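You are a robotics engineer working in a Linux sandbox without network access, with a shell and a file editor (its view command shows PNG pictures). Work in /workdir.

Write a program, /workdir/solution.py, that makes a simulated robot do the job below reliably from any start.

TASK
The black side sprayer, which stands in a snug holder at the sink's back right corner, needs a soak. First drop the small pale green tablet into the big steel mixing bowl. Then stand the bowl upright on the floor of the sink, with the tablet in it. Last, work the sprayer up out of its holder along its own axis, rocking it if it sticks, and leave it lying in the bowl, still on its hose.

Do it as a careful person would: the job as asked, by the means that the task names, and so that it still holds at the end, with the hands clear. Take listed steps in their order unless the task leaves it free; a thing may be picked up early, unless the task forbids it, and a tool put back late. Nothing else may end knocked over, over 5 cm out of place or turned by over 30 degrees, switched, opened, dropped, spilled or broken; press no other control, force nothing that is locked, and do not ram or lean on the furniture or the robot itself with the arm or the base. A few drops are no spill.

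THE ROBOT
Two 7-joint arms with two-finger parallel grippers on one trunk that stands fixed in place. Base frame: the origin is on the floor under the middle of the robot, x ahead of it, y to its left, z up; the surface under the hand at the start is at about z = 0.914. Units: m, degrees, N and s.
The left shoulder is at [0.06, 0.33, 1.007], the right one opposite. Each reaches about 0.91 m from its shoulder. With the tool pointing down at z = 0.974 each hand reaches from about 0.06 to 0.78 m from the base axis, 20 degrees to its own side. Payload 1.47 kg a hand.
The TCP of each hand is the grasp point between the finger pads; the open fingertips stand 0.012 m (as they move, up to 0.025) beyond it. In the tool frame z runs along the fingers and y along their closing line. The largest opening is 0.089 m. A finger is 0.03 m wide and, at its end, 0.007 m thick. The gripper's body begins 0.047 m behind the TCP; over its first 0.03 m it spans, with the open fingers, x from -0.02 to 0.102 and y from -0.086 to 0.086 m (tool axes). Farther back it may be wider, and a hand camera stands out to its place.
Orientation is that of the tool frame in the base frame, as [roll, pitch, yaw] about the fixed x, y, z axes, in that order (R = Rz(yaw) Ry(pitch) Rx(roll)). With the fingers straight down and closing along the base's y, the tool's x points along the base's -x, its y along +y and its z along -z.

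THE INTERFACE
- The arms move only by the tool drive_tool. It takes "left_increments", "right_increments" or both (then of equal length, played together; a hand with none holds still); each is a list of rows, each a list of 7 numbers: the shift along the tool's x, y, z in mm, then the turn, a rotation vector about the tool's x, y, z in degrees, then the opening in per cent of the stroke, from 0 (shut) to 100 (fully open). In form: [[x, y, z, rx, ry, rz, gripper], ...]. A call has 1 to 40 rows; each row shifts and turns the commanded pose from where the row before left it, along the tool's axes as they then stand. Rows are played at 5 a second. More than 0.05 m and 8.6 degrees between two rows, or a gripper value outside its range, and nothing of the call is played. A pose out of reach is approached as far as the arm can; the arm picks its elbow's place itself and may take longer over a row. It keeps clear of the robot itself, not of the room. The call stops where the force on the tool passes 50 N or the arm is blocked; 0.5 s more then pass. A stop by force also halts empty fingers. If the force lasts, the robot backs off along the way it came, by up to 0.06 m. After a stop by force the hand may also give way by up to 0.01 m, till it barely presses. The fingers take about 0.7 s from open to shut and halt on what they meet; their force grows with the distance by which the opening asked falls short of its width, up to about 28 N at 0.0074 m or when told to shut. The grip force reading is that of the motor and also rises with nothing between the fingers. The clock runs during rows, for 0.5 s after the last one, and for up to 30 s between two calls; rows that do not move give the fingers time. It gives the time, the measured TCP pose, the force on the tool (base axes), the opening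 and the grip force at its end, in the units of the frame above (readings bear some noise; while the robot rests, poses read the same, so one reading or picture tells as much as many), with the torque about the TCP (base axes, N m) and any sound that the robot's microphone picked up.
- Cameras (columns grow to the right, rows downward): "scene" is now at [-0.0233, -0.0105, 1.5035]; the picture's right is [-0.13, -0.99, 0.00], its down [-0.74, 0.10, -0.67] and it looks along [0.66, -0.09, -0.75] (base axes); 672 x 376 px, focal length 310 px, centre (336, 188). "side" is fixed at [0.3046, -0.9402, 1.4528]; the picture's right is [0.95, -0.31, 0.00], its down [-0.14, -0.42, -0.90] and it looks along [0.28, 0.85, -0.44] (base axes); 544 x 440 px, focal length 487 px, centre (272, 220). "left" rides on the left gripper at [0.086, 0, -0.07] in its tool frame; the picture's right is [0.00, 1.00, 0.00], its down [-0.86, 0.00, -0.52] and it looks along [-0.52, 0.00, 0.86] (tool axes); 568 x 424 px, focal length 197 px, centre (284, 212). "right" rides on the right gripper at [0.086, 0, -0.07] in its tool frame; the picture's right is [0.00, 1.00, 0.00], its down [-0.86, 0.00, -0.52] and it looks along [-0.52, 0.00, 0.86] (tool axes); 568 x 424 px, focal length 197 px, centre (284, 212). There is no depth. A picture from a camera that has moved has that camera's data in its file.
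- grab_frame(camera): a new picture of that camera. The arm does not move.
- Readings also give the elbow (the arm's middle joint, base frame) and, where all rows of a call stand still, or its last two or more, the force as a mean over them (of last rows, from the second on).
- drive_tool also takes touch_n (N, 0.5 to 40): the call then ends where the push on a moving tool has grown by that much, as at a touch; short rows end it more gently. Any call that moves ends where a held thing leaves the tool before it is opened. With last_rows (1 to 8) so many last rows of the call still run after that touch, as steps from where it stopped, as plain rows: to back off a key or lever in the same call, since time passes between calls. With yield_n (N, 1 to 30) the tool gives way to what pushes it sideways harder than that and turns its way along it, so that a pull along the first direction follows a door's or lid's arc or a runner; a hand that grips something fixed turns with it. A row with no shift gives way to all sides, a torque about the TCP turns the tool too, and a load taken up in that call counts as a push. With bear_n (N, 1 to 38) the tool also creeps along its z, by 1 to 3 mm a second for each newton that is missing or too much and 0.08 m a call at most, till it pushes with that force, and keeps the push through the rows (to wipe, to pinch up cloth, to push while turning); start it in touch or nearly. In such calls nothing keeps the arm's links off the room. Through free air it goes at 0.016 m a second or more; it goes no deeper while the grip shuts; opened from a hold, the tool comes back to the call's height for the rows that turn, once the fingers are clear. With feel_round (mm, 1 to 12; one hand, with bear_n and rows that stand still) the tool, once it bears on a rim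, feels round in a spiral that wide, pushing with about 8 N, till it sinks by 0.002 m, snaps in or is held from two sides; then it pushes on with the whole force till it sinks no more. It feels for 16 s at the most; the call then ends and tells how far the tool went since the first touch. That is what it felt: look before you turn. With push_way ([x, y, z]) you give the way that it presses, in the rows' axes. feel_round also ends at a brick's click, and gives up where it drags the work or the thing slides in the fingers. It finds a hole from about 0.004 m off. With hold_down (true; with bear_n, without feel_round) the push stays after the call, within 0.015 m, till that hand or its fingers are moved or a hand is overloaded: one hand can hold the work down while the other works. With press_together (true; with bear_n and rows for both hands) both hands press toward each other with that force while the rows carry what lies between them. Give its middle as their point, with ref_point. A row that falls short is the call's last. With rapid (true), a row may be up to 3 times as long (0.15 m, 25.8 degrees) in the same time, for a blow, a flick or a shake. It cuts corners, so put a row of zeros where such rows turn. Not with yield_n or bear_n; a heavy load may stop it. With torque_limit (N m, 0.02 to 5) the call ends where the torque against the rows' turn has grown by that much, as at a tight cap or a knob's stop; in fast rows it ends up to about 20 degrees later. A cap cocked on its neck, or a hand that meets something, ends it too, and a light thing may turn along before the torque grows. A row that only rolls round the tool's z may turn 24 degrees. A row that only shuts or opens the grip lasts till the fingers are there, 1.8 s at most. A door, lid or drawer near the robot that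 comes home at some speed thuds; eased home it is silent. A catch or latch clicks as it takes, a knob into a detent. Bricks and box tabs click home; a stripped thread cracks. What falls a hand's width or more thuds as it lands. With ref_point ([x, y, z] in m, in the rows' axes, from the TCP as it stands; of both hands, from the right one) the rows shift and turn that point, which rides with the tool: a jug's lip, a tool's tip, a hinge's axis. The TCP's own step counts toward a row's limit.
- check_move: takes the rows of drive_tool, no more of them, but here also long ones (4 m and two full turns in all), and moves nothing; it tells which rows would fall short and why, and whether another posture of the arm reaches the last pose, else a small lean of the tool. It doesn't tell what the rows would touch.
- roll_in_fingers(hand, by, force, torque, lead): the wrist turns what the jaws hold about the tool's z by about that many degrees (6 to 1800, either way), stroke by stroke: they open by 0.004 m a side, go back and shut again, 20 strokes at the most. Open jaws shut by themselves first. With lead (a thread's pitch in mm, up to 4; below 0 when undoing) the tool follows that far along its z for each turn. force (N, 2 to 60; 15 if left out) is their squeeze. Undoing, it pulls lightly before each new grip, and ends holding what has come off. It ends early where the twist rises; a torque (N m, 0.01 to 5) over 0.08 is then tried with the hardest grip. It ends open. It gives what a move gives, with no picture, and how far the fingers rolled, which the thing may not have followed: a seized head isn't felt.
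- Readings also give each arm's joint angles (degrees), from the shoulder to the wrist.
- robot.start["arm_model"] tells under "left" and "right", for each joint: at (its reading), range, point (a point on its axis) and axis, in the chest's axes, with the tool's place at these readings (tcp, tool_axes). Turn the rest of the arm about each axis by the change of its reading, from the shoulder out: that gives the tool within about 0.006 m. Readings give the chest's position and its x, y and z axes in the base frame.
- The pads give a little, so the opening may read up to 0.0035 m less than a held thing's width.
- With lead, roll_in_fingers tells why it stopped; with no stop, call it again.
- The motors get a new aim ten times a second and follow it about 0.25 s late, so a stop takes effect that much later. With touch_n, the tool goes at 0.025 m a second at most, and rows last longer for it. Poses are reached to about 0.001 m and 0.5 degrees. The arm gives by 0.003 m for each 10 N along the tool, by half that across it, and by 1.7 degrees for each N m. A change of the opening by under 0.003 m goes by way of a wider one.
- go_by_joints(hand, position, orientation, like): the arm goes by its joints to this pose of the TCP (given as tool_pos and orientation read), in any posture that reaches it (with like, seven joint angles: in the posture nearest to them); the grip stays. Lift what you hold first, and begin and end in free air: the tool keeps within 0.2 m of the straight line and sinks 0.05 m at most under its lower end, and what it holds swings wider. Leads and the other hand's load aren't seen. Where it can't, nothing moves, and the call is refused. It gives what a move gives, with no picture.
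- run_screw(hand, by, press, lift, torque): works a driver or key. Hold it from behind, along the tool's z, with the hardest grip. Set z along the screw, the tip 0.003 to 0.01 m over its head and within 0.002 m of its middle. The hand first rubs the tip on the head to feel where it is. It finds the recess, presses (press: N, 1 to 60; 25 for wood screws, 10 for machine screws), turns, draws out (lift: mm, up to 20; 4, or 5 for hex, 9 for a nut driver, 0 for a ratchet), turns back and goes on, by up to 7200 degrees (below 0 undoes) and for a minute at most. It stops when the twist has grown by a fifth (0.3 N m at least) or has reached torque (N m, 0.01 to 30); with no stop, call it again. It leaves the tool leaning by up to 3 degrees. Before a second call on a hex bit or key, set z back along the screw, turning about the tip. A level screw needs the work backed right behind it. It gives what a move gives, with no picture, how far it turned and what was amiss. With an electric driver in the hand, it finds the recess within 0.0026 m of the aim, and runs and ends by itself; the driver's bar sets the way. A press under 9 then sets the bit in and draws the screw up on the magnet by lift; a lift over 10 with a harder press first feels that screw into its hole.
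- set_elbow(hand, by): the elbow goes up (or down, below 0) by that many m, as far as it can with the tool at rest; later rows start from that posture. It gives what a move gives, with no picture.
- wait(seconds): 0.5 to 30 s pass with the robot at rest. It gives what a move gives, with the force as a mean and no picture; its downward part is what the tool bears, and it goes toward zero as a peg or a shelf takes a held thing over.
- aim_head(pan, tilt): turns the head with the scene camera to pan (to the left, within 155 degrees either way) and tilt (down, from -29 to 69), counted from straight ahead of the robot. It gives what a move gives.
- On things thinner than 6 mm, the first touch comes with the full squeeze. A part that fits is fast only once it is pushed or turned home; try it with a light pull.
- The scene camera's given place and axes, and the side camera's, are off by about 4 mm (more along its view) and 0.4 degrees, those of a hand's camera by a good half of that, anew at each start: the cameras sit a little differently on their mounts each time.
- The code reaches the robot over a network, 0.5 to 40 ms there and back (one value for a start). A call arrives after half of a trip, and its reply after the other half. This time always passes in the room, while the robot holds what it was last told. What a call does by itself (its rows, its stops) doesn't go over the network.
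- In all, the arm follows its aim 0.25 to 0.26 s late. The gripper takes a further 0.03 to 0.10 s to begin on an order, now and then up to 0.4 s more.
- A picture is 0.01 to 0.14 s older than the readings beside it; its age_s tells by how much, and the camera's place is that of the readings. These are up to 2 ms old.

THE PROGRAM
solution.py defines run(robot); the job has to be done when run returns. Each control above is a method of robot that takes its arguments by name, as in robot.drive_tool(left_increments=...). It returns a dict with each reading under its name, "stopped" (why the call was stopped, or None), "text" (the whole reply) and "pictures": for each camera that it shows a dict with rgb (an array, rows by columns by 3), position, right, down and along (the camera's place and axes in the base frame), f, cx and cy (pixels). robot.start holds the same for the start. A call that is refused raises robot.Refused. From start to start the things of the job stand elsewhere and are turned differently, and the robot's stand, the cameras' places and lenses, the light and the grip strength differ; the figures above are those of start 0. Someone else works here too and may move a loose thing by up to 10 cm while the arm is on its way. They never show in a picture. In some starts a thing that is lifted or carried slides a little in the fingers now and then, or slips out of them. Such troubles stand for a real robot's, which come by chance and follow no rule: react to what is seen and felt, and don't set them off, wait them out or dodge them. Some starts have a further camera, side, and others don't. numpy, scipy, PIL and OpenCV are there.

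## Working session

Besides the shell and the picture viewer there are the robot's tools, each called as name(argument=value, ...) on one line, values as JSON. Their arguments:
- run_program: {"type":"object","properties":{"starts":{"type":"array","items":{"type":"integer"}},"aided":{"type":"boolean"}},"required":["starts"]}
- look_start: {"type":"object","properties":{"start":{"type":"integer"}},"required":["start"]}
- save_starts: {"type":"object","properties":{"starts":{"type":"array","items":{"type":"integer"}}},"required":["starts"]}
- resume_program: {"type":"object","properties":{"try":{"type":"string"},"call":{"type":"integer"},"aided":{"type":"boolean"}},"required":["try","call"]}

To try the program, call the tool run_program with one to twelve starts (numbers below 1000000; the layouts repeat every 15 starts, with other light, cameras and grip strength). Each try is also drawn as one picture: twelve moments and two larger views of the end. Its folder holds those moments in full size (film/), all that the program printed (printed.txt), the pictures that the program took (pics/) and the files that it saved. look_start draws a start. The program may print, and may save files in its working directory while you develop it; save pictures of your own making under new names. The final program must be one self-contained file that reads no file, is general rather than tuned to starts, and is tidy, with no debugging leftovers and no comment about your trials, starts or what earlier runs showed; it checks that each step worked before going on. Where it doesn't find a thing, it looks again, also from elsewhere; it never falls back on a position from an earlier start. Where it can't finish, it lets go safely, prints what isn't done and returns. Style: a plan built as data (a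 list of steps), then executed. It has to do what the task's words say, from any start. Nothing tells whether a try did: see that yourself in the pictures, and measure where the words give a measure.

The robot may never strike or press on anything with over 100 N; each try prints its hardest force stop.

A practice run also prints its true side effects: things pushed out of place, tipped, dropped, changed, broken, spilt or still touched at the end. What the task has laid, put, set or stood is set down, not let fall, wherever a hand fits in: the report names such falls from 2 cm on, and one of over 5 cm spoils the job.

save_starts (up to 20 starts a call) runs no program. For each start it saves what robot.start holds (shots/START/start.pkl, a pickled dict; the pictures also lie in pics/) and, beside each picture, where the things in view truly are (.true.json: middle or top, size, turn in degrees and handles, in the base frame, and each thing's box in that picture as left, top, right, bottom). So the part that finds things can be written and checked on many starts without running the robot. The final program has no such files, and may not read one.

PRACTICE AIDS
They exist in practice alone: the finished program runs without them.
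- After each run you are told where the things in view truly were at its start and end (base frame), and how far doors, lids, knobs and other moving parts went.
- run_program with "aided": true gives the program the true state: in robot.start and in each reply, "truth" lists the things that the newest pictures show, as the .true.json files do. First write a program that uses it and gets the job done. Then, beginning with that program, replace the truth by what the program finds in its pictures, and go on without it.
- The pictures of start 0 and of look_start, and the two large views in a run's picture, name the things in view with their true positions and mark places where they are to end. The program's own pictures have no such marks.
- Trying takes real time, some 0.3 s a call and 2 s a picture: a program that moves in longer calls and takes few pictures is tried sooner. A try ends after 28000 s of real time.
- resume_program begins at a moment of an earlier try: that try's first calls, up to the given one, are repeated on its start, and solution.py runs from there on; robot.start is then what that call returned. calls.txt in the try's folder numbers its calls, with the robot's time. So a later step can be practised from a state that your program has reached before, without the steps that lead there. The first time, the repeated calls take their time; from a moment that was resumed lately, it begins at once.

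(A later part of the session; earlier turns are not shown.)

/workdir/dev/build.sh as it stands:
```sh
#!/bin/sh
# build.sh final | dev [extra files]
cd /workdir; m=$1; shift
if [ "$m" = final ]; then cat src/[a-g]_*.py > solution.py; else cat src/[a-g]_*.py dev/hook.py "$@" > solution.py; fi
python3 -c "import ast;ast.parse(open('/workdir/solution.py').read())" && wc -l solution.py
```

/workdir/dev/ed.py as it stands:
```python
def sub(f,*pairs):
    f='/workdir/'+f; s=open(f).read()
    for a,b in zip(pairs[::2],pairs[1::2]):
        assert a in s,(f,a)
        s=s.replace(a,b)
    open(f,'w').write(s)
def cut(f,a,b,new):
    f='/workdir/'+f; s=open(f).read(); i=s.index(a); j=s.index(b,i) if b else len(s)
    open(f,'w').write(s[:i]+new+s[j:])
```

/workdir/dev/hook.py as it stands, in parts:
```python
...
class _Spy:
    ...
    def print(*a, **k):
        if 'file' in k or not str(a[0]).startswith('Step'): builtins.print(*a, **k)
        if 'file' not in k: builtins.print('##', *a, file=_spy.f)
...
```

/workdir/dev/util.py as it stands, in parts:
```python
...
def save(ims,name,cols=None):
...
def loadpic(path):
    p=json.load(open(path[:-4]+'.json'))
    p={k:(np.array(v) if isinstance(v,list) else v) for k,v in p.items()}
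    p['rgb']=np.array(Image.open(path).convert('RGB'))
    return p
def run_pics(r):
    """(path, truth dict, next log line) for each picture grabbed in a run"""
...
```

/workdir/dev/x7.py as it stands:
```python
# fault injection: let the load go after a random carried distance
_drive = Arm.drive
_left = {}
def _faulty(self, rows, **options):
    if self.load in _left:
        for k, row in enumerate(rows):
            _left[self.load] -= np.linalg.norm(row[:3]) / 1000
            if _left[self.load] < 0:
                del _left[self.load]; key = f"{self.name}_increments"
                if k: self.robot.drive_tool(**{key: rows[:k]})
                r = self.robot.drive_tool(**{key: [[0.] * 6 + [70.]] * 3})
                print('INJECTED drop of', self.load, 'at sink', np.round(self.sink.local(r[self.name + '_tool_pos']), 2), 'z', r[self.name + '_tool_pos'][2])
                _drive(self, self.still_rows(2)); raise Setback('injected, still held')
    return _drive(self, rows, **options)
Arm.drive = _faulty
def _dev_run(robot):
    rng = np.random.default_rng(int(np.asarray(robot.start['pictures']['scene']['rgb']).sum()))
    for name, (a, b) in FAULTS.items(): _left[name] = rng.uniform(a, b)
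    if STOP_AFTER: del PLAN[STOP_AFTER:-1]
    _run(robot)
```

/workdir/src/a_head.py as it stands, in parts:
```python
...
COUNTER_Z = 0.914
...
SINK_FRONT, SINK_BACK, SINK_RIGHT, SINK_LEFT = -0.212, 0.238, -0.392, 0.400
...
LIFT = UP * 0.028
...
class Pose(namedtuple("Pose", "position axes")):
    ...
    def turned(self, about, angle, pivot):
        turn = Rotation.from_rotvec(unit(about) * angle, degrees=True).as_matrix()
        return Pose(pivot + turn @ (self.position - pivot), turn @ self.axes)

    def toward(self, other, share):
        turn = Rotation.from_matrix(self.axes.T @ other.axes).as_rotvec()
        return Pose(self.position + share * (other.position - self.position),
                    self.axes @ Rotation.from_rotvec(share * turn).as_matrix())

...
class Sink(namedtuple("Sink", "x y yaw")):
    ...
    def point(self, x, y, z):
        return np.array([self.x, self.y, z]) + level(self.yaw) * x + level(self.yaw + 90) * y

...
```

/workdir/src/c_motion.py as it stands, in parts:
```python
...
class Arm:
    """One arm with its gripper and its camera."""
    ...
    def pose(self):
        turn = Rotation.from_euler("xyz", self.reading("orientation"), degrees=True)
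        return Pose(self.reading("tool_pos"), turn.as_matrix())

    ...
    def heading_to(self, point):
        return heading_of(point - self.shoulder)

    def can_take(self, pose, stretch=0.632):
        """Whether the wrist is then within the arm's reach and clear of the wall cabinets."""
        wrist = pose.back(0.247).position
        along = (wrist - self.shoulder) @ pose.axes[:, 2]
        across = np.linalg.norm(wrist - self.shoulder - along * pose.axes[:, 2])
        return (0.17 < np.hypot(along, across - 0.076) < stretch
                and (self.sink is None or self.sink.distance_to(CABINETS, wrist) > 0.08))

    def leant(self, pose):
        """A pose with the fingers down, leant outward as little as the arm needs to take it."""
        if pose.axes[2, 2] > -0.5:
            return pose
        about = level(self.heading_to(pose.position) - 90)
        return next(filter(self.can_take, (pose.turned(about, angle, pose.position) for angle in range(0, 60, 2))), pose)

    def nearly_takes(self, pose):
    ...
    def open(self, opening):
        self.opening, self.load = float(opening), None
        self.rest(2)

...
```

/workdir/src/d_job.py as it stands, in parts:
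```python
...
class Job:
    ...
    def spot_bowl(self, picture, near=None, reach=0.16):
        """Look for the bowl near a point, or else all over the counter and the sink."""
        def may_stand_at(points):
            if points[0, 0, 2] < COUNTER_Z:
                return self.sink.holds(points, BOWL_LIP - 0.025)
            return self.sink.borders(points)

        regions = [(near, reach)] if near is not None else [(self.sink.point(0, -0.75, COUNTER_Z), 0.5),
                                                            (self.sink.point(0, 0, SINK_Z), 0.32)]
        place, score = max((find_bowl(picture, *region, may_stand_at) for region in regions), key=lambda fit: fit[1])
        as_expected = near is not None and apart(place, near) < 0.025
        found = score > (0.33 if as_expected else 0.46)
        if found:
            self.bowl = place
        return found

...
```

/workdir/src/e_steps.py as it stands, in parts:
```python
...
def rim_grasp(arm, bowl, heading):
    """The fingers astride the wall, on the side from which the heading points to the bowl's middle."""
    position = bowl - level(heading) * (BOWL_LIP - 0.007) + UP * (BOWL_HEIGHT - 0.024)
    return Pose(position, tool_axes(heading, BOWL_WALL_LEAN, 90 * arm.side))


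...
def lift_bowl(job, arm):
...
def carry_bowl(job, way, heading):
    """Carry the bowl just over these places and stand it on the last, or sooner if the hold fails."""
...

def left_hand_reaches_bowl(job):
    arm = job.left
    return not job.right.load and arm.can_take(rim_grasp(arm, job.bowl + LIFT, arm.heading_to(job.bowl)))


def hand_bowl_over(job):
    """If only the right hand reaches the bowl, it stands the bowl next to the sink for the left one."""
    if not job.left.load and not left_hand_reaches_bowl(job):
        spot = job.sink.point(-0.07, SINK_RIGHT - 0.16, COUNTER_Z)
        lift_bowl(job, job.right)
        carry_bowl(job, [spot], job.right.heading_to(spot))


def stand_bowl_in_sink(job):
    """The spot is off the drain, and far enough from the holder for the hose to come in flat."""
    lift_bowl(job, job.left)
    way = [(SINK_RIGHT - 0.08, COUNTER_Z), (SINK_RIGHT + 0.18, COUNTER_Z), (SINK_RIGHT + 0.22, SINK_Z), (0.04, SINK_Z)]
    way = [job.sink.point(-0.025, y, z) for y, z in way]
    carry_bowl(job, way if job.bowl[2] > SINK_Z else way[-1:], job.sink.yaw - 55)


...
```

```bash
cd /workdir; awk '/INJECTED/{f=1} f' runs/030_start1/log.txt | grep -v "TRUE\|find_\(gr\|wh\)\|PIC\|lies_in" | cut -c1-125 | head -60; python3 dev/sm.py 030
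```

```text
## INJECTED drop of bowl at sink [-0.1  -0.03] z 0.8249
56 96.5 l d 393 413 825 | 168 0 35 F 0.3 -0.1 0.6 T -0.12 -0.01 -0.10 w9.7 J 24 -15 -45 157 3 31 12
## Setback: injected, still held
## Step: stand the bowl in the sink
57 97.5 l dt 394 413 823 | 167 0 35 F 0.1 -0.5 0.5 T -0.18 -0.18 0.01 w9.7 J 24 -15 -46 157 4 30 12 stopped in row 3 (left ha
58 98.8 l d 394 413 823 | 168 0 36 F 0.9 -0.2 0.0 T 0.00 0.02 0.00 w49.4 J 24 -14 -45 157 3 31 13
59 102.4 l d 387 423 1114 | 168 0 35 F 0.7 0.6 0.6 T 0.00 0.01 -0.02 w49.4 J 15 -34 -27 121 -4 84 27
## Setback: the bowl did not hang well in the fingers
## Step: find the sink and the bowl
60 103.7 l g 339 410 1248 | -180 -0 16 F -0.1 -0.2 -0.8 T -0.01 -0.03 -0.01 w49.4 J -16 -25 -0 93 -0 112 0
61 105.2 l g 250 549 1248 | 180 -0 49 F 0.6 0.3 0.3 T 0.01 0.00 0.00 w49.4 J -47 -25 -1 93 -0 112 1
    find_bowl [0.279 0.147 0.914] 0.37
    find_bowl [0.477 0.313 0.695] 0.73
64 108.2 l g 349 318 1249 | -180 0 -2 F -0.2 -0.3 -0.9 T -0.05 -0.05 -0.02 w49.4 J 2 -24 0 92 0 112 -0
65 110.3 l d 400 312 1115 | -180 -15 -3 F -0.2 -0.3 0.4 T 0.01 0.00 0.01 w49.4 J 2 -39 1 131 0 73 -0
    find_bowl [0.471 0.313 0.695] 0.82
## Step: stand the bowl in the sink
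67 112.1 l g 350 315 1249 | 180 -0 -3 F 0.7 -0.4 0.6 T -0.02 0.04 0.03 w49.4 J 2 -25 0 93 0 112 -0
68 113.8 l g 250 549 1249 | -180 0 49 F 0.6 1.2 0.4 T -0.02 -0.01 0.00 w49.4 J -47 -24 -1 92 -1 112 0
69 116.5 r g 216 -85 1249 | 180 0 57 F 0.0 0.5 0.6 T -0.01 -0.01 -0.02 w49.4 J 55 -24 2 92 1 112 -1
70 120.2 r d 369 154 1114 | -168 0 -32 F -0.4 0.0 -0.4 T 0.02 -0.01 -0.01 w57.8 J 48 10 11 84 -2 74 91
    find_bowl [0.469 0.315 0.695] 0.74
72 129.0 r dt 389 189 924 | -168 0 -32 F 0.1 -0.3 -0.3 T 0.01 0.00 -0.02 w57.8 J 48 22 10 100 -5 47 93
73 132.3 r dt 397 200 856 | -168 0 -32 F 1.5 0.4 -0.4 T -0.01 -0.01 0.00 w57.8 J 49 29 9 100 -7 39 94
    find_bowl [0.475 0.319 0.695] 0.30
75 136.5 r d 368 154 1115 | -168 0 -32 F 0.1 -1.1 0.5 T 0.04 0.01 -0.02 w57.8 J 47 10 12 84 -2 74 91
76 137.8 r d 368 155 1113 | -168 0 -33 F -0.5 0.4 0.3 T -0.01 0.02 -0.02 w57.8 J 47 10 12 85 -2 74 92
    find_bowl [0.469 0.315 0.695] 0.76
78 146.6 r dt 390 189 921 | -168 0 -33 F 0.1 0.0 -0.1 T 0.00 0.03 0.01 w57.8 J 50 22 8 100 -4 46 93
79 149.9 r dt 398 200 855 | -168 0 -33 F 0.8 0.6 0.4 T 0.00 -0.03 -0.01 w57.8 J 51 29 7 100 -6 39 94
    find_bowl [0.475 0.317 0.695] 0.30
81 154.1 r d 367 155 1112 | -168 0 -33 F 0.7 0.7 0.7 T -0.01 -0.01 0.00 w57.8 J 50 10 9 85 -2 73 92
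82 155.4 r d 367 155 1114 | -168 0 -33 F -0.6 -0.4 0.3 T 0.03 -0.03 0.00 w57.8 J 50 10 9 85 -2 74 91
    find_bowl [0.469 0.315 0.695] 0.76
84 164.2 r dt 389 188 923 | -168 0 -32 F -0.1 -0.4 0.3 T 0.01 0.00 0.04 w57.8 J 50 22 9 100 -4 47 93
85 167.5 r dt 397 200 856 | -168 0 -32 F -0.2 -0.1 0.6 T -0.01 0.03 -0.05 w57.8 J 50 29 8 100 -6 39 94
    find_bowl [0.473 0.319 0.695] 0.31
87 171.7 r d 367 153 1115 | -168 0 -32 F -0.4 -0.4 -0.9 T 0.02 0.02 -0.01 w57.8 J 49 9 10 85 -2 74 91
88 173.0 r d 368 156 1114 | -168 0 -33 F -0.4 0.3 0.0 T -0.01 0.02 -0.01 w57.8 J 49 10 10 84 -2 74 92
    find_bowl [0.469 0.317 0.695] 0.76
90 181.8 r dt 389 190 924 | -168 0 -32 F 0.2 0.0 0.4 T -0.02 0.03 -0.02 w57.8 J 49 22 10 99 -5 47 93
91 185.1 r dt 397 203 856 | -168 0 -32 F -0.1 0.3 0.4 T 0.01 0.00 -0.03 w57.8 J 50 30 9 99 -7 39 94
    find_bowl [0.475 0.319 0.695] 0.32
93 189.2 r d 368 156 1115 | -168 0 -32 F 0.4 -0.2 -0.2 T -0.03 0.02 0.02 w57.8 J 48 10 11 84 -2 74 91
94 190.6 r d 367 157 1114 | -168 0 -32 F 0.2 0.1 -0.9 T -0.02 -0.02 0.00 w57.8 J 48 10 11 84 -2 74 91
    find_bowl [0.469 0.317 0.695] 0.77
96 199.4 r dt 389 191 922 | -168 0 -32 F 0.1 0.1 0.6 T 0.02 -0.01 0.01 w57.8 J 49 22 10 99 -5 47 93
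97 202.7 r dt 397 202 855 | -168 0 -32 F 0.4 -0.4 1.0 T 0.02 -0.02 0.01 w57.8 J 50 30 9 100 -7 39 94
    find_bowl [0.475 0.317 0.695] 0.30
99 206.8 r d 367 158 1113 | -168 0 -32 F -0.4 0.4 -0.1 T 0.04 0.00 0.00 w57.8 J 48 10 12 84 -2 74 91
## Setback: the hand could not get round the bowl's rim
## Step: find the sink and the bowl
100 209.3 r g 215 -85 1249 | 180 -0 58 F 0.2 -0.2 -0.2 T -0.02 0.01 0.01 w57.8 J 57 -25 0 93 0 112 -0
101 212.1 r g 250 -549 1249 | -180 0 -49 F -0.8 0.0 0.0 T 0.04 -0.02 0.01 w57.8 J -47 -24 -1 92 -0 112 1
    find_bowl [0.279 0.147 0.914] 0.38
    find_bowl [0.477 0.313 0.695] 0.73
104 215.0 l g 350 318 1249 | -180 0 -2 F 1.0 -1.3 -0.3 T 0.03 0.00 0.02 w49.4 J 2 -24 0 92 0 112 0
105 217.2 l d 401 312 1113 | -180 -15 -3 F 0.2 -0.2 0.4 T -0.01 -0.02 -0.01 w49.4 J 2 -39 1 131 0 73 -0
    find_bowl [0.471 0.313 0.695] 0.81
## Step: stand the bowl in the sink
030_start0 spr r 0.462 z 0.999 yaw -90.0 tilt 0; bowl tilt 0 | link 0.117 counter pt 11 call 72 | Fmax 4 | leant 0 | setbacks 1 | sounds 1
030_start1 spr r 0.342 z 0.999 yaw -90.0 tilt 0; bowl tilt 0 | link 0.081 cab pt 17 call 39 | Fmax 4 | leant 0 | setbacks 5 | sounds 0
030_start10 spr r 0.475 z 0.999 yaw -90.0 tilt 0; bowl tilt 0 | link 0.087 cab pt 17 call 24 | Fmax 4 | leant 0 | setbacks 1 | sounds 1
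030_start11 spr r 0.478 z 0.999 yaw -90.0 tilt 0; bowl tilt 0 | link 0.086 cab pt 17 call 31 | Fmax 4 | leant 0 | setbacks 2 | sounds 0
030_start12 spr r 0.461 z 0.999 yaw -90.0 tilt 0; bowl tilt 0 | link 0.113 cab pt 17 call 10 | Fmax 4 | leant 0 | setbacks 2 | sounds 0
030_start13 spr r 0.469 z 0.999 yaw -90.0 tilt 0; bowl tilt 0 | link 0.076 cab pt 17 call 10 | Fmax 4 | leant 0 | setbacks 2 | sounds 0
030_start14 spr r 0.467 z 0.999 yaw -90.0 tilt 0; bowl tilt 0 | link 0.12 counter pt 11 call 73 | Fmax 4 | leant 0 | setbacks 1 | sounds 0
030_start9 spr r 0.461 z 0.999 yaw -90.0 tilt 0; bowl tilt 0 | link 0.075 cab pt 17 call 10 | Fmax 5 | leant 0 | setbacks 1 | sounds 1
```

```bash
cd /workdir; awk '/INJECTED/{f=1} f' runs/030_start1/log.txt | grep -v "TRUE\|find_\(gr\|wh\)\|PIC\|lies_in" | cut -c1-135 | sed -n '61,100p'; python3 - <<'EOF'
import sys; sys.path.insert(0,'dev')
from util import *
P=run_pics('runs/030_start1'); L=[f for f,T,n in P if 'right' in f and '0.30' in n[-5:]][:1]+[f for f,T,n in P if 'right' in f][-1:]; print(L)
save([loadpic(f)['rgb'] for f in L],'v.png')
EOF
```

```text
107 218.9 l g 350 315 1249 | -180 -0 -3 F -0.7 -0.1 0.1 T 0.00 -0.02 0.01 w49.4 J 2 -25 1 92 0 112 -0
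108 220.7 l g 250 549 1249 | -180 -0 49 F -0.5 0.3 0.4 T -0.01 0.01 0.02 w49.4 J -47 -25 -1 93 -1 112 1
109 223.4 r g 216 -85 1249 | 180 0 58 F -0.1 0.0 0.4 T 0.01 0.00 -0.01 w57.8 J 56 -24 1 92 0 112 -1
110 227.2 r d 367 153 1115 | -168 0 -32 F -0.6 -0.2 -0.8 T -0.01 0.04 0.00 w57.8 J 48 10 11 85 -2 74 91
    find_bowl [0.469 0.315 0.695] 0.75
112 235.9 r dt 390 188 922 | -168 0 -32 F 1.0 -0.2 0.3 T -0.02 -0.01 -0.01 w57.8 J 48 22 10 100 -5 47 93
113 239.2 r dt 398 200 855 | -168 0 -32 F 0.9 0.0 1.0 T -0.03 -0.02 -0.01 w57.8 J 50 30 9 100 -7 39 94
    find_bowl [0.475 0.317 0.695] 0.30
115 243.4 r d 369 152 1114 | -168 0 -32 F -0.5 0.7 -0.1 T -0.01 0.02 0.03 w57.8 J 47 10 11 85 -2 74 91
116 244.8 r d 366 156 1114 | -168 0 -32 F -0.1 0.1 -0.1 T 0.01 0.00 0.00 w57.8 J 48 10 12 84 -2 74 92
    find_bowl [0.469 0.315 0.695] 0.77
118 253.5 r dt 388 190 921 | -168 0 -32 F 0.1 -0.1 0.4 T -0.06 0.02 -0.01 w57.8 J 48 22 11 100 -6 47 94
119 256.8 r dt 395 203 855 | -168 0 -32 F -0.2 -0.1 -0.4 T 0.01 0.02 0.00 w57.8 J 51 30 7 100 -6 39 94
    find_bowl [0.475 0.319 0.695] 0.29
121 261.0 r d 366 155 1114 | -168 0 -32 F 0.5 0.2 0.4 T -0.03 0.04 -0.01 w57.8 J 49 10 9 85 -2 74 91
122 262.3 r d 367 155 1114 | -168 0 -32 F 0.6 -0.4 0.1 T -0.01 -0.02 0.00 w57.8 J 49 10 9 84 -2 74 91
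    find_bowl [0.469 0.315 0.695] 0.77
124 271.1 r dt 388 189 922 | -168 0 -32 F 0.2 0.3 0.1 T 0.00 0.01 -0.03 w57.8 J 50 22 9 100 -4 47 93
125 274.5 r dt 396 202 856 | -168 0 -32 F -0.4 0.0 -0.3 T 0.00 -0.01 0.01 w57.8 J 51 29 8 100 -6 39 94
    find_bowl [0.475 0.319 0.695] 0.33
127 277.9 r dt 410 215 795 | -168 0 -32 F 0.2 -0.7 0.3 T 0.00 -0.02 -0.02 w57.8 J 51 38 7 96 -7 34 94
128 279.2 r d 409 215 794 | -168 -0 -32 F -0.2 0.0 -0.2 T -0.06 0.08 -0.01 w13.6 J 52 39 7 96 -7 34 94
129 280.9 r d 408 215 822 | -168 0 -32 F 0.3 1.1 -4.3 T -0.39 0.23 0.01 w13.6 J 51 36 7 95 -6 38 94
130 283.1 r d 384 109 882 | -168 0 -40 F -1.2 1.2 -3.9 T -0.36 0.23 -0.06 w13.6 J 48 13 6 120 -3 36 96 stops so far: 1, the hardest at 
131 285.5 r dt 391 144 863 | -168 0 -38 F -0.6 -0.4 -3.1 T -0.33 0.26 0.01 w13.6 J 49 20 7 113 -5 35 96 stops so far: 1, the hardest at
## Setback: the right hand did not arrive (stopped in row 9 (right hand): the force on the tool passed its limit at 50 N (the readings 
## Step: stand the bowl in the sink
132 286.9 r d 385 110 883 | -167 0 -40 F 0.2 0.9 -3.6 T -0.35 0.28 -0.08 w13.6 J 47 12 6 120 -3 35 96 stops so far: 2, the hardest at 5
133 289.2 r dt 391 145 863 | -168 0 -37 F -0.1 0.3 -3.7 T -0.34 0.27 0.00 w13.6 J 49 20 7 113 -5 35 96 stops so far: 2, the hardest at 
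## Setback: the right hand did not arrive (stopped in row 5 (right hand): the force on the tool passed its limit at 50 N (the readings 
134 290.9 r d 401 202 863 | -168 -0 -32 F 0.3 0.4 -3.2 T -0.31 0.20 0.04 w13.6 J 51 30 8 98 -6 41 94 stops so far: 2, the hardest at 50
135 295.0 r dt 410 216 795 | -168 0 -32 F 0.0 0.1 -3.6 T -0.36 0.25 0.01 w13.6 J 52 39 7 95 -7 35 94 stops so far: 2, the hardest at 50
136 296.3 r d 410 216 795 | -168 0 -32 F -0.4 0.8 0.1 T 0.03 0.00 0.01 w58.1 J 52 39 7 95 -7 35 94 stops so far: 2, the hardest at 50 N
137 297.2 r d 410 216 795 | -168 0 -32 F 0.4 -0.3 0.0 T 0.00 0.01 -0.02 w58.1 J 52 39 7 95 -7 35 94 stops so far: 2, the hardest at 50 
138 300.9 r d 403 205 1115 | -168 0 -32 F -0.4 0.1 -1.1 T 0.01 0.00 -0.04 w58.1 J 52 25 9 63 -4 81 92 stops so far: 2, the hardest at 5
139 303.5 r g 216 -86 1249 | -180 -0 57 F 0.0 -1.4 0.3 T 0.00 0.01 0.00 w58.1 J 56 -25 1 93 0 112 -0 stops so far: 2, the hardest at 50
140 306.2 r g 250 -549 1249 | -180 0 -49 F 0.6 1.1 -0.1 T 0.02 0.00 0.01 w58.1 J -47 -24 -1 92 -1 112 1 stops so far: 2, the hardest at
## Not done: stand the bowl in the sink
['runs/030_start1/pics/093_right.png', 'runs/030_start1/pics/157_right.png']
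```

View /workdir/v.png

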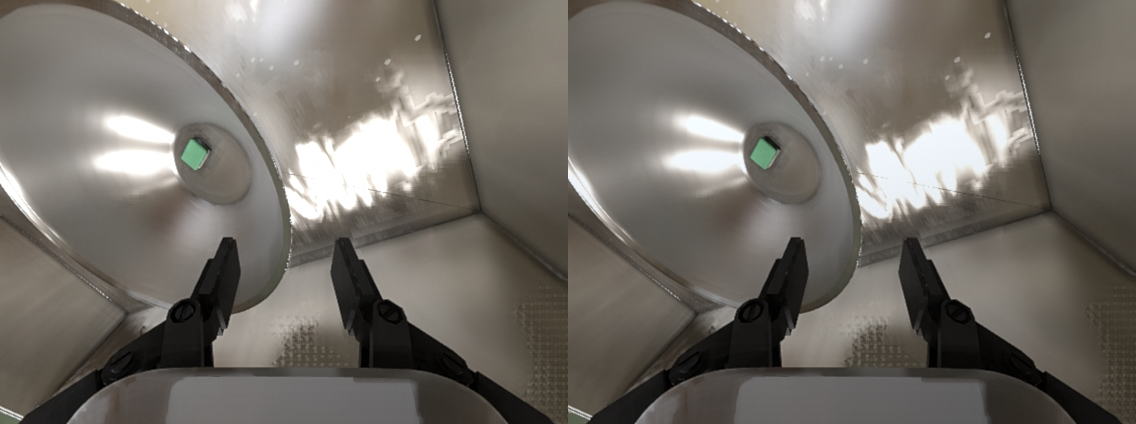

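```bash
cd /workdir; cat > dev/bs.py <<'EOF'
"""find_bowl scores from the logs, by place and camera"""
import sys,glob,re,collections,numpy as np
D=collections.defaultdict(list)
for r in sorted(sum([glob.glob('/workdir/runs/%s*'%a) for a in sys.argv[1:]],[])):
    B=None; z=9
    for l in open(r+'/log.txt'):
        m=re.match(r' +TRUE ng bowl (\[.*?\])',l)
        if m: B=np.array(eval(m[1]))
        m=re.match(r'\d+ \S+ [lr] \S+ \S+ \S+ (\S+) \|',l)
        if m: z=float(m[1])/1000
        if ' PIC ' in l: cam=l.split()[-1]
        m=re.match(r' +find_bowl \[(.*)\] (\S+)',l)
        if m and B is not None:
            p=np.array(m[1].split(),float); ok=np.hypot(*(p-B)[:2])<0.03
            D[('sink' if p[2]<0.8 else 'counter','scene' if cam=='scene' else 'near' if z-p[2]<0.19 else 'hand',ok)].append(float(m[2]))
np.set_printoptions(linewidth=150)
for k in sorted(D): print(k,len(D[k]),np.sort(D[k])[:10] if k[2] else np.sort(D[k])[::-1][:10])
EOF
python3 dev/bs.py 02 03
```

```text
('counter', 'hand', np.True_) 217 [0.41 0.44 0.45 0.46 0.46 0.48 0.49 0.49 0.49 0.5 ]
('counter', 'near', np.True_) 83 [0.4  0.4  0.4  0.4  0.4  0.4  0.4  0.41 0.41 0.41]
('counter', 'scene', np.False_) 8 [0.48 0.46 0.42 0.39 0.38 0.37 0.37 0.31]
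('counter', 'scene', np.True_) 64 [0.59 0.6  0.61 0.61 0.62 0.63 0.63 0.63 0.64 0.64]
('sink', 'hand', np.True_) 106 [0.5  0.53 0.55 0.57 0.57 0.58 0.58 0.58 0.58 0.59]
('sink', 'near', np.True_) 15 [0.29 0.3  0.3  0.3  0.3  0.31 0.32 0.33 0.43 0.47]
('sink', 'scene', np.False_) 64 [0.45 0.44 0.43 0.42 0.42 0.39 0.38 0.38 0.38 0.37]
('sink', 'scene', np.True_) 8 [0.56 0.58 0.6  0.62 0.63 0.66 0.73 0.73]
```

```bash
cd /workdir; python3 - <<'EOF'
exec(open('dev/ed.py').read())
sub('src/d_job.py','(0.33 if as_expected else 0.46)','(0.25 if as_expected else 0.46)')
cut('src/e_steps.py','def left_hand_reaches_bowl','def stand_bowl_in_sink','''def hand_bowl_over(job):
    """If the bowl is too far along the counter for the left hand, the right one stands it next to the sink."""
    left, right = job.arms
    grasp = rim_grasp(left, job.bowl + LIFT, left.heading_to(job.bowl))
    too_far = job.bowl[2] == COUNTER_Z and not left.can_take(grasp)
    if right.load or (too_far and not left.load):
        spot = job.sink.point(-0.07, SINK_RIGHT - 0.16, COUNTER_Z)
        lift_bowl(job, right)
        carry_bowl(job, [spot], right.heading_to(spot))


''')
EOF
cat > dev/p.py <<'EOF'
FAULTS={'bowl':(0.03,0.75)}; STOP_AFTER=0
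_feel=Arm.feel; _n=[2]
def _sticky(self,pose,force,step=0.005):
    if force==12.0 and _n[0]:
        _n[0]-=1; _feel(self,self.pose.toward(pose,0.3),force,step); return True
    return _feel(self,pose,force,step)
Arm.feel=_sticky
EOF
sh dev/build.sh dev dev/x7.py dev/p.py
```

```text
1100 solution.py
```

run_program(starts=[1,3,28,18], aided=true)

```text
start 1: the program ran to its end; ended at 233 s after 128 calls; force stops 0; side effects: none; picture: runs/031_start1/film.png
truly, at the start (base frame, m): dishwasher tablet middle [0.369, -0.507, 0.921], turned 42.0 degrees; steel mixing bowl middle [0.555, -0.159, 0.976], turned -42.0 degrees; sink top [0.49, 0.45, 0.695], turned -90.0 degrees; side sprayer middle [0.767, 0.139, 0.999], turned -90.0 degrees; sprayer trigger middle [0.731, 0.131, 1.032], slid to -0.0 (shut 0.0, open 0.005)
truly, at the end (base frame, m): dishwasher tablet middle [0.494, 0.478, 0.706], turned 88.0 degrees; steel mixing bowl middle [0.463, 0.486, 0.757], turned -63.0 degrees; sink top [0.49, 0.45, 0.695], turned -90.0 degrees; side sprayer middle [0.483, 0.464, 0.757], turned 63.0 degrees; sponge middle [0.385, -0.74, 0.93]
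truly, parts that move: sprayer trigger slides from 0 (shut) to 5 (open) mm: -0 at the start, -0 to -0 on the way, -0 at the end; cloth drawer slides from 0 (shut) to 380 (open) mm: 0 at the start, 0 to 0 on the way, 0 at the end; tap lever turns from 0 (shut) to 56 (open) degrees: 0 at the start, 0 to 0 on the way, 0 at the end; tap temperature dial turns from 0 (shut) to 75 (open) degrees: 0 at the start, 0 to 0 on the way, 0 at the end; right sink door turns from 0 (shut) to 120 (open) degrees: 0 at the start, 0 to 0 on the way, 0 at the end; soap pump slides from 0 (shut) to 14 (open) mm: -0 at the start, -0 to -0 on the way, -0 at the end
INJECTED drop of bowl at sink [-0.09 -0.03] z 0.8241
Setback: injected, still held
Setback: the bowl did not hang well in the fingers
The sprayer lies in the bowl in the sink, with the tablet.

start 3: the program ran to its end; ended at 233 s after 126 calls; force stops 0; side effects: none; picture: runs/031_start3/film.png
truly, at the start (base frame, m): dishwasher tablet middle [0.292, -0.349, 0.921], turned 48.0 degrees; steel mixing bowl middle [0.558, -0.216, 0.976], turned -8.0 degrees; sink top [0.49, 0.55, 0.695], turned -90.0 degrees; side sprayer middle [0.768, 0.239, 0.999], turned -90.0 degrees
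truly, at the end (base frame, m): dishwasher tablet middle [0.487, 0.575, 0.706], turned 85.0 degrees; steel mixing bowl middle [0.461, 0.581, 0.757], turned -23.0 degrees; sink top [0.49, 0.55, 0.695], turned -90.0 degrees; side sprayer middle [0.476, 0.556, 0.757], turned 65.0 degrees; sponge middle [0.385, -0.64, 0.93]
truly, parts that move: dishwasher power button slides from 0 (shut) to 3 (open) mm: -0 at the start, -0 to -0 on the way, -0 at the end; sprayer trigger slides from 0 (shut) to 5 (open) mm: -0 at the start, -0 to -0 on the way, -0 at the end; tap lever turns from 0 (shut) to 56 (open) degrees: 0 at the start, 0 to 0 on the way, 0 at the end; tap temperature dial turns from 0 (shut) to 75 (open) degrees: 0 at the start, 0 to 0 on the way, 0 at the end; right sink door turns from 0 (shut) to 120 (open) degrees: 0 at the start, 0 to 0 on the way, 0 at the end; soap pump slides from 0 (shut) to 14 (open) mm: -0 at the start, -0 to -0 on the way, -0 at the end
INJECTED drop of bowl at sink [-0.04 -0.6 ] z 1.0431
Setback: injected, still held
Setback: the bowl did not hang well in the fingers
The sprayer lies in the bowl in the sink, with the tablet.

start 28: the program ran to its end; ended at 233 s after 130 calls; force stops 0; side effects: none; picture: runs/031_start28/film.png
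truly, at the start (base frame, m): dishwasher tablet middle [0.377, -0.365, 0.921], turned -137.0 degrees; steel mixing bowl middle [0.596, -0.212, 0.976], turned 79.0 degrees; sink top [0.49, 0.35, 0.695], turned -90.0 degrees; side sprayer middle [0.767, 0.039, 0.999], turned -90.0 degrees; sprayer trigger middle [0.731, 0.031, 1.032], slid to -0.0 (shut 0.0, open 0.005); arrow card middle [0.735, -0.238, 1.402], turned 180.0 degrees
truly, at the end (base frame, m): dishwasher tablet middle [0.493, 0.355, 0.706], turned -103.0 degrees; steel mixing bowl middle [0.468, 0.38, 0.757], turned 55.0 degrees; sink top [0.49, 0.35, 0.695], turned -90.0 degrees; side sprayer middle [0.488, 0.356, 0.757], turned 60.0 degrees
truly, parts that move: sprayer trigger slides from 0 (shut) to 5 (open) mm: -0 at the start, -0 to -0 on the way, -0 at the end; tap lever turns from 0 (shut) to 56 (open) degrees: 0 at the start, 0 to 0 on the way, 0 at the end; tap temperature dial turns from 0 (shut) to 75 (open) degrees: 0 at the start, 0 to 0 on the way, 0 at the end; right sink door turns from 0 (shut) to 120 (open) degrees: 0 at the start, 0 to 0 on the way, 0 at the end; soap pump slides from 0 (shut) to 14 (open) mm: -0 at the start, -0 to -0 on the way, -0 at the end
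INJECTED drop of bowl at sink [-0.1  -0.37] z 1.0429
Setback: injected, still held
Setback: the bowl did not hang well in the fingers
The sprayer lies in the bowl in the sink, with the tablet.

start 18: the program ran to its end; ended at 233 s after 125 calls; force stops 0; side effects: none; picture: runs/031_start18/film.png
truly, at the start (base frame, m): dishwasher tablet middle [0.292, -0.349, 0.921], turned 48.0 degrees; steel mixing bowl middle [0.558, -0.216, 0.976], turned -8.0 degrees; sink top [0.49, 0.55, 0.695], turned -90.0 degrees; side sprayer middle [0.768, 0.239, 0.999], turned -90.0 degrees; sprayer trigger middle [0.731, 0.231, 1.032], slid to -0.0 (shut 0.0, open 0.005)
truly, at the end (base frame, m): dishwasher tablet middle [0.483, 0.571, 0.706], turned 84.0 degrees; steel mixing bowl middle [0.462, 0.583, 0.757], turned -26.0 degrees; sink top [0.49, 0.55, 0.695], turned -90.0 degrees; side sprayer middle [0.471, 0.557, 0.756], turned 65.0 degrees; sponge middle [0.385, -0.64, 0.93]
truly, parts that move: sprayer trigger slides from 0 (shut) to 5 (open) mm: -0 at the start, -0 to -0 on the way, -0 at the end; dishwasher power button slides from 0 (shut) to 3 (open) mm: -0 at the start, -0 to -0 on the way, -0 at the end; tap lever turns from 0 (shut) to 56 (open) degrees: 0 at the start, 0 to 0 on the way, 0 at the end; tap temperature dial turns from 0 (shut) to 75 (open) degrees: 0 at the start, 0 to 0 on the way, 0 at the end; right sink door turns from 0 (shut) to 120 (open) degrees: 0 at the start, 0 to 0 on the way, 0 at the end; soap pump slides from 0 (shut) to 14 (open) mm: -0 at the start, -0 to -0 on the way, -0 at the end
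INJECTED drop of bowl at sink [-0.03 -0.58] z 1.0418
Setback: injected, still held
Setback: the bowl did not hang well in the fingers
The sprayer lies in the bowl in the sink, with the tablet.
```

```bash
cd /workdir; python3 dev/sm.py 031; awk '/Step: lay/{f=1} f' runs/031_start3/log.txt | grep -v "TRUE\|find_\|PIC" | cut -c1-80 | sed -n '9,24p'; awk 'length>120{print FILENAME": "FNR}' src/*.py; cat runs/031_start3/printed.txt | head; ls runs/031_start3
```

```text
031_start1 spr r 0.030 z 0.757 yaw 63.0 tilt 117; bowl tilt 0 | link 0.072 cab pt 17 call 10 | Fmax 6 | leant 0 | setbacks 2 | sounds 0
031_start18 spr r 0.028 z 0.756 yaw 65.0 tilt 116; bowl tilt 0 | link 0.091 cab pt 17 call 62 | Fmax 7 | leant 0 | setbacks 2 | sounds 0
031_start28 spr r 0.031 z 0.757 yaw 60.0 tilt 118; bowl tilt 0 | link 0.079 cab pt 17 call 38 | Fmax 8 | leant 0 | setbacks 2 | sounds 0
031_start3 spr r 0.029 z 0.757 yaw 65.0 tilt 117; bowl tilt 0 | link 0.081 cab pt 17 call 62 | Fmax 6 | leant 0 | setbacks 2 | sounds 0
94 165.8 l d 692 230 1008 | -179 75 -180 F 0.6 0.5 0.2 T 0.01 0.01 -0.02 w66.5 J
95 168.5 l dt 744 229 993 | -179 75 -180 F 0.0 -1.0 0.2 T 0.02 -0.02 0.02 w66.5 
96 169.8 l d 744 229 994 | -179 75 -179 F 0.6 -0.2 -1.4 T -0.02 0.04 0.01 w36.0 
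97 171.2 l d 744 229 994 | -179 75 -179 F 0.2 0.0 0.2 T -0.07 -0.01 0.01 w36.0 J
98 172.3 l dt 744 229 999 | -179 75 -179 F 0.6 0.4 -2.2 T -0.02 0.02 -0.01 w36.0
99 176.0 l d 745 229 1000 | -180 75 -180 F 0.5 -0.8 -1.3 T 0.00 0.05 0.04 w36.0 
100 177.4 l d 745 229 1000 | -180 75 -180 F 0.5 -0.2 -2.2 T 0.02 0.02 0.02 w36.0
101 178.5 l dt 745 229 1005 | -180 75 -180 F 0.3 -0.2 -1.7 T 0.03 0.03 -0.01 w36
102 182.2 l d 745 229 1006 | -179 75 -179 F -0.5 -0.1 -2.0 T -0.02 0.01 -0.01 w3
103 183.6 l d 745 229 1005 | -179 75 -179 F 0.3 0.5 -1.7 T 0.01 0.03 -0.03 w36.0
104 185.5 l dt 745 230 1025 | -180 75 -179 F -0.1 -0.8 -2.3 T 0.00 0.00 0.01 w36
105 186.8 l d 745 230 1025 | -180 75 -179 F -0.6 -0.7 -1.4 T 0.02 -0.04 0.02 w36
106 188.8 l dt 745 230 1045 | -180 75 -179 F 0.2 0.4 -1.5 T 0.00 0.01 0.00 w36.0
107 195.1 l d 490 327 1294 | -115 52 -110 F 1.5 -0.2 -3.7 T 0.05 -0.11 0.08 w36.
108 199.3 l d 410 405 1113 | -145 -3 -86 F 0.9 -0.8 -0.9 T 0.03 -0.03 0.13 w36.0
109 200.9 l s 410 405 1112 | -145 -3 -86 F 0.6 -0.8 -1.5 T 0.06 -0.01 0.13 w36.0
src/c_motion.py: 56
INJECTED drop of bowl at sink [-0.04 -0.6 ] z 1.0431
Setback: injected, still held
Setback: the bowl did not hang well in the fingers
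The sprayer lies in the bowl in the sink, with the tablet.
calls.txt
film
film.png
log.txt
pics
printed.txt
solution.py
```

View /workdir/runs/031_start3/film.png

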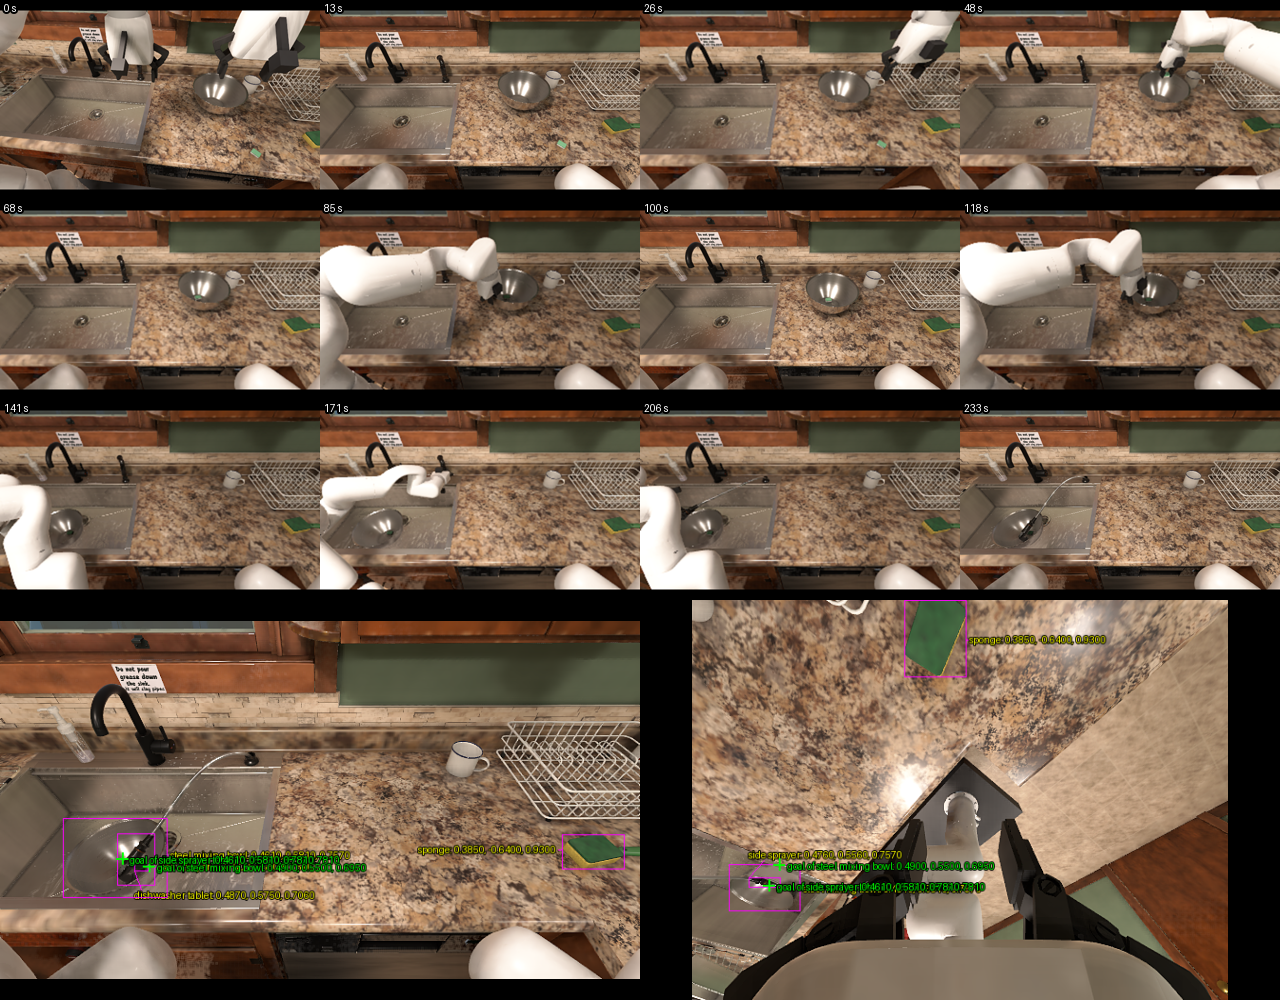

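```bash
cd /workdir; python3 - <<'EOF'
exec(open('dev/ed.py').read())
sub('src/c_motion.py','''        return next(filter(self.can_take, (pose.turned(about, angle, pose.position) for angle in range(0, 60, 2))), pose)
''','''        leanings = (pose.turned(about, angle, pose.position) for angle in range(0, 60, 2))
        return next(filter(self.can_take, leanings), pose)
''')
EOF
sh dev/build.sh final
```

```text
1025 solution.py
```

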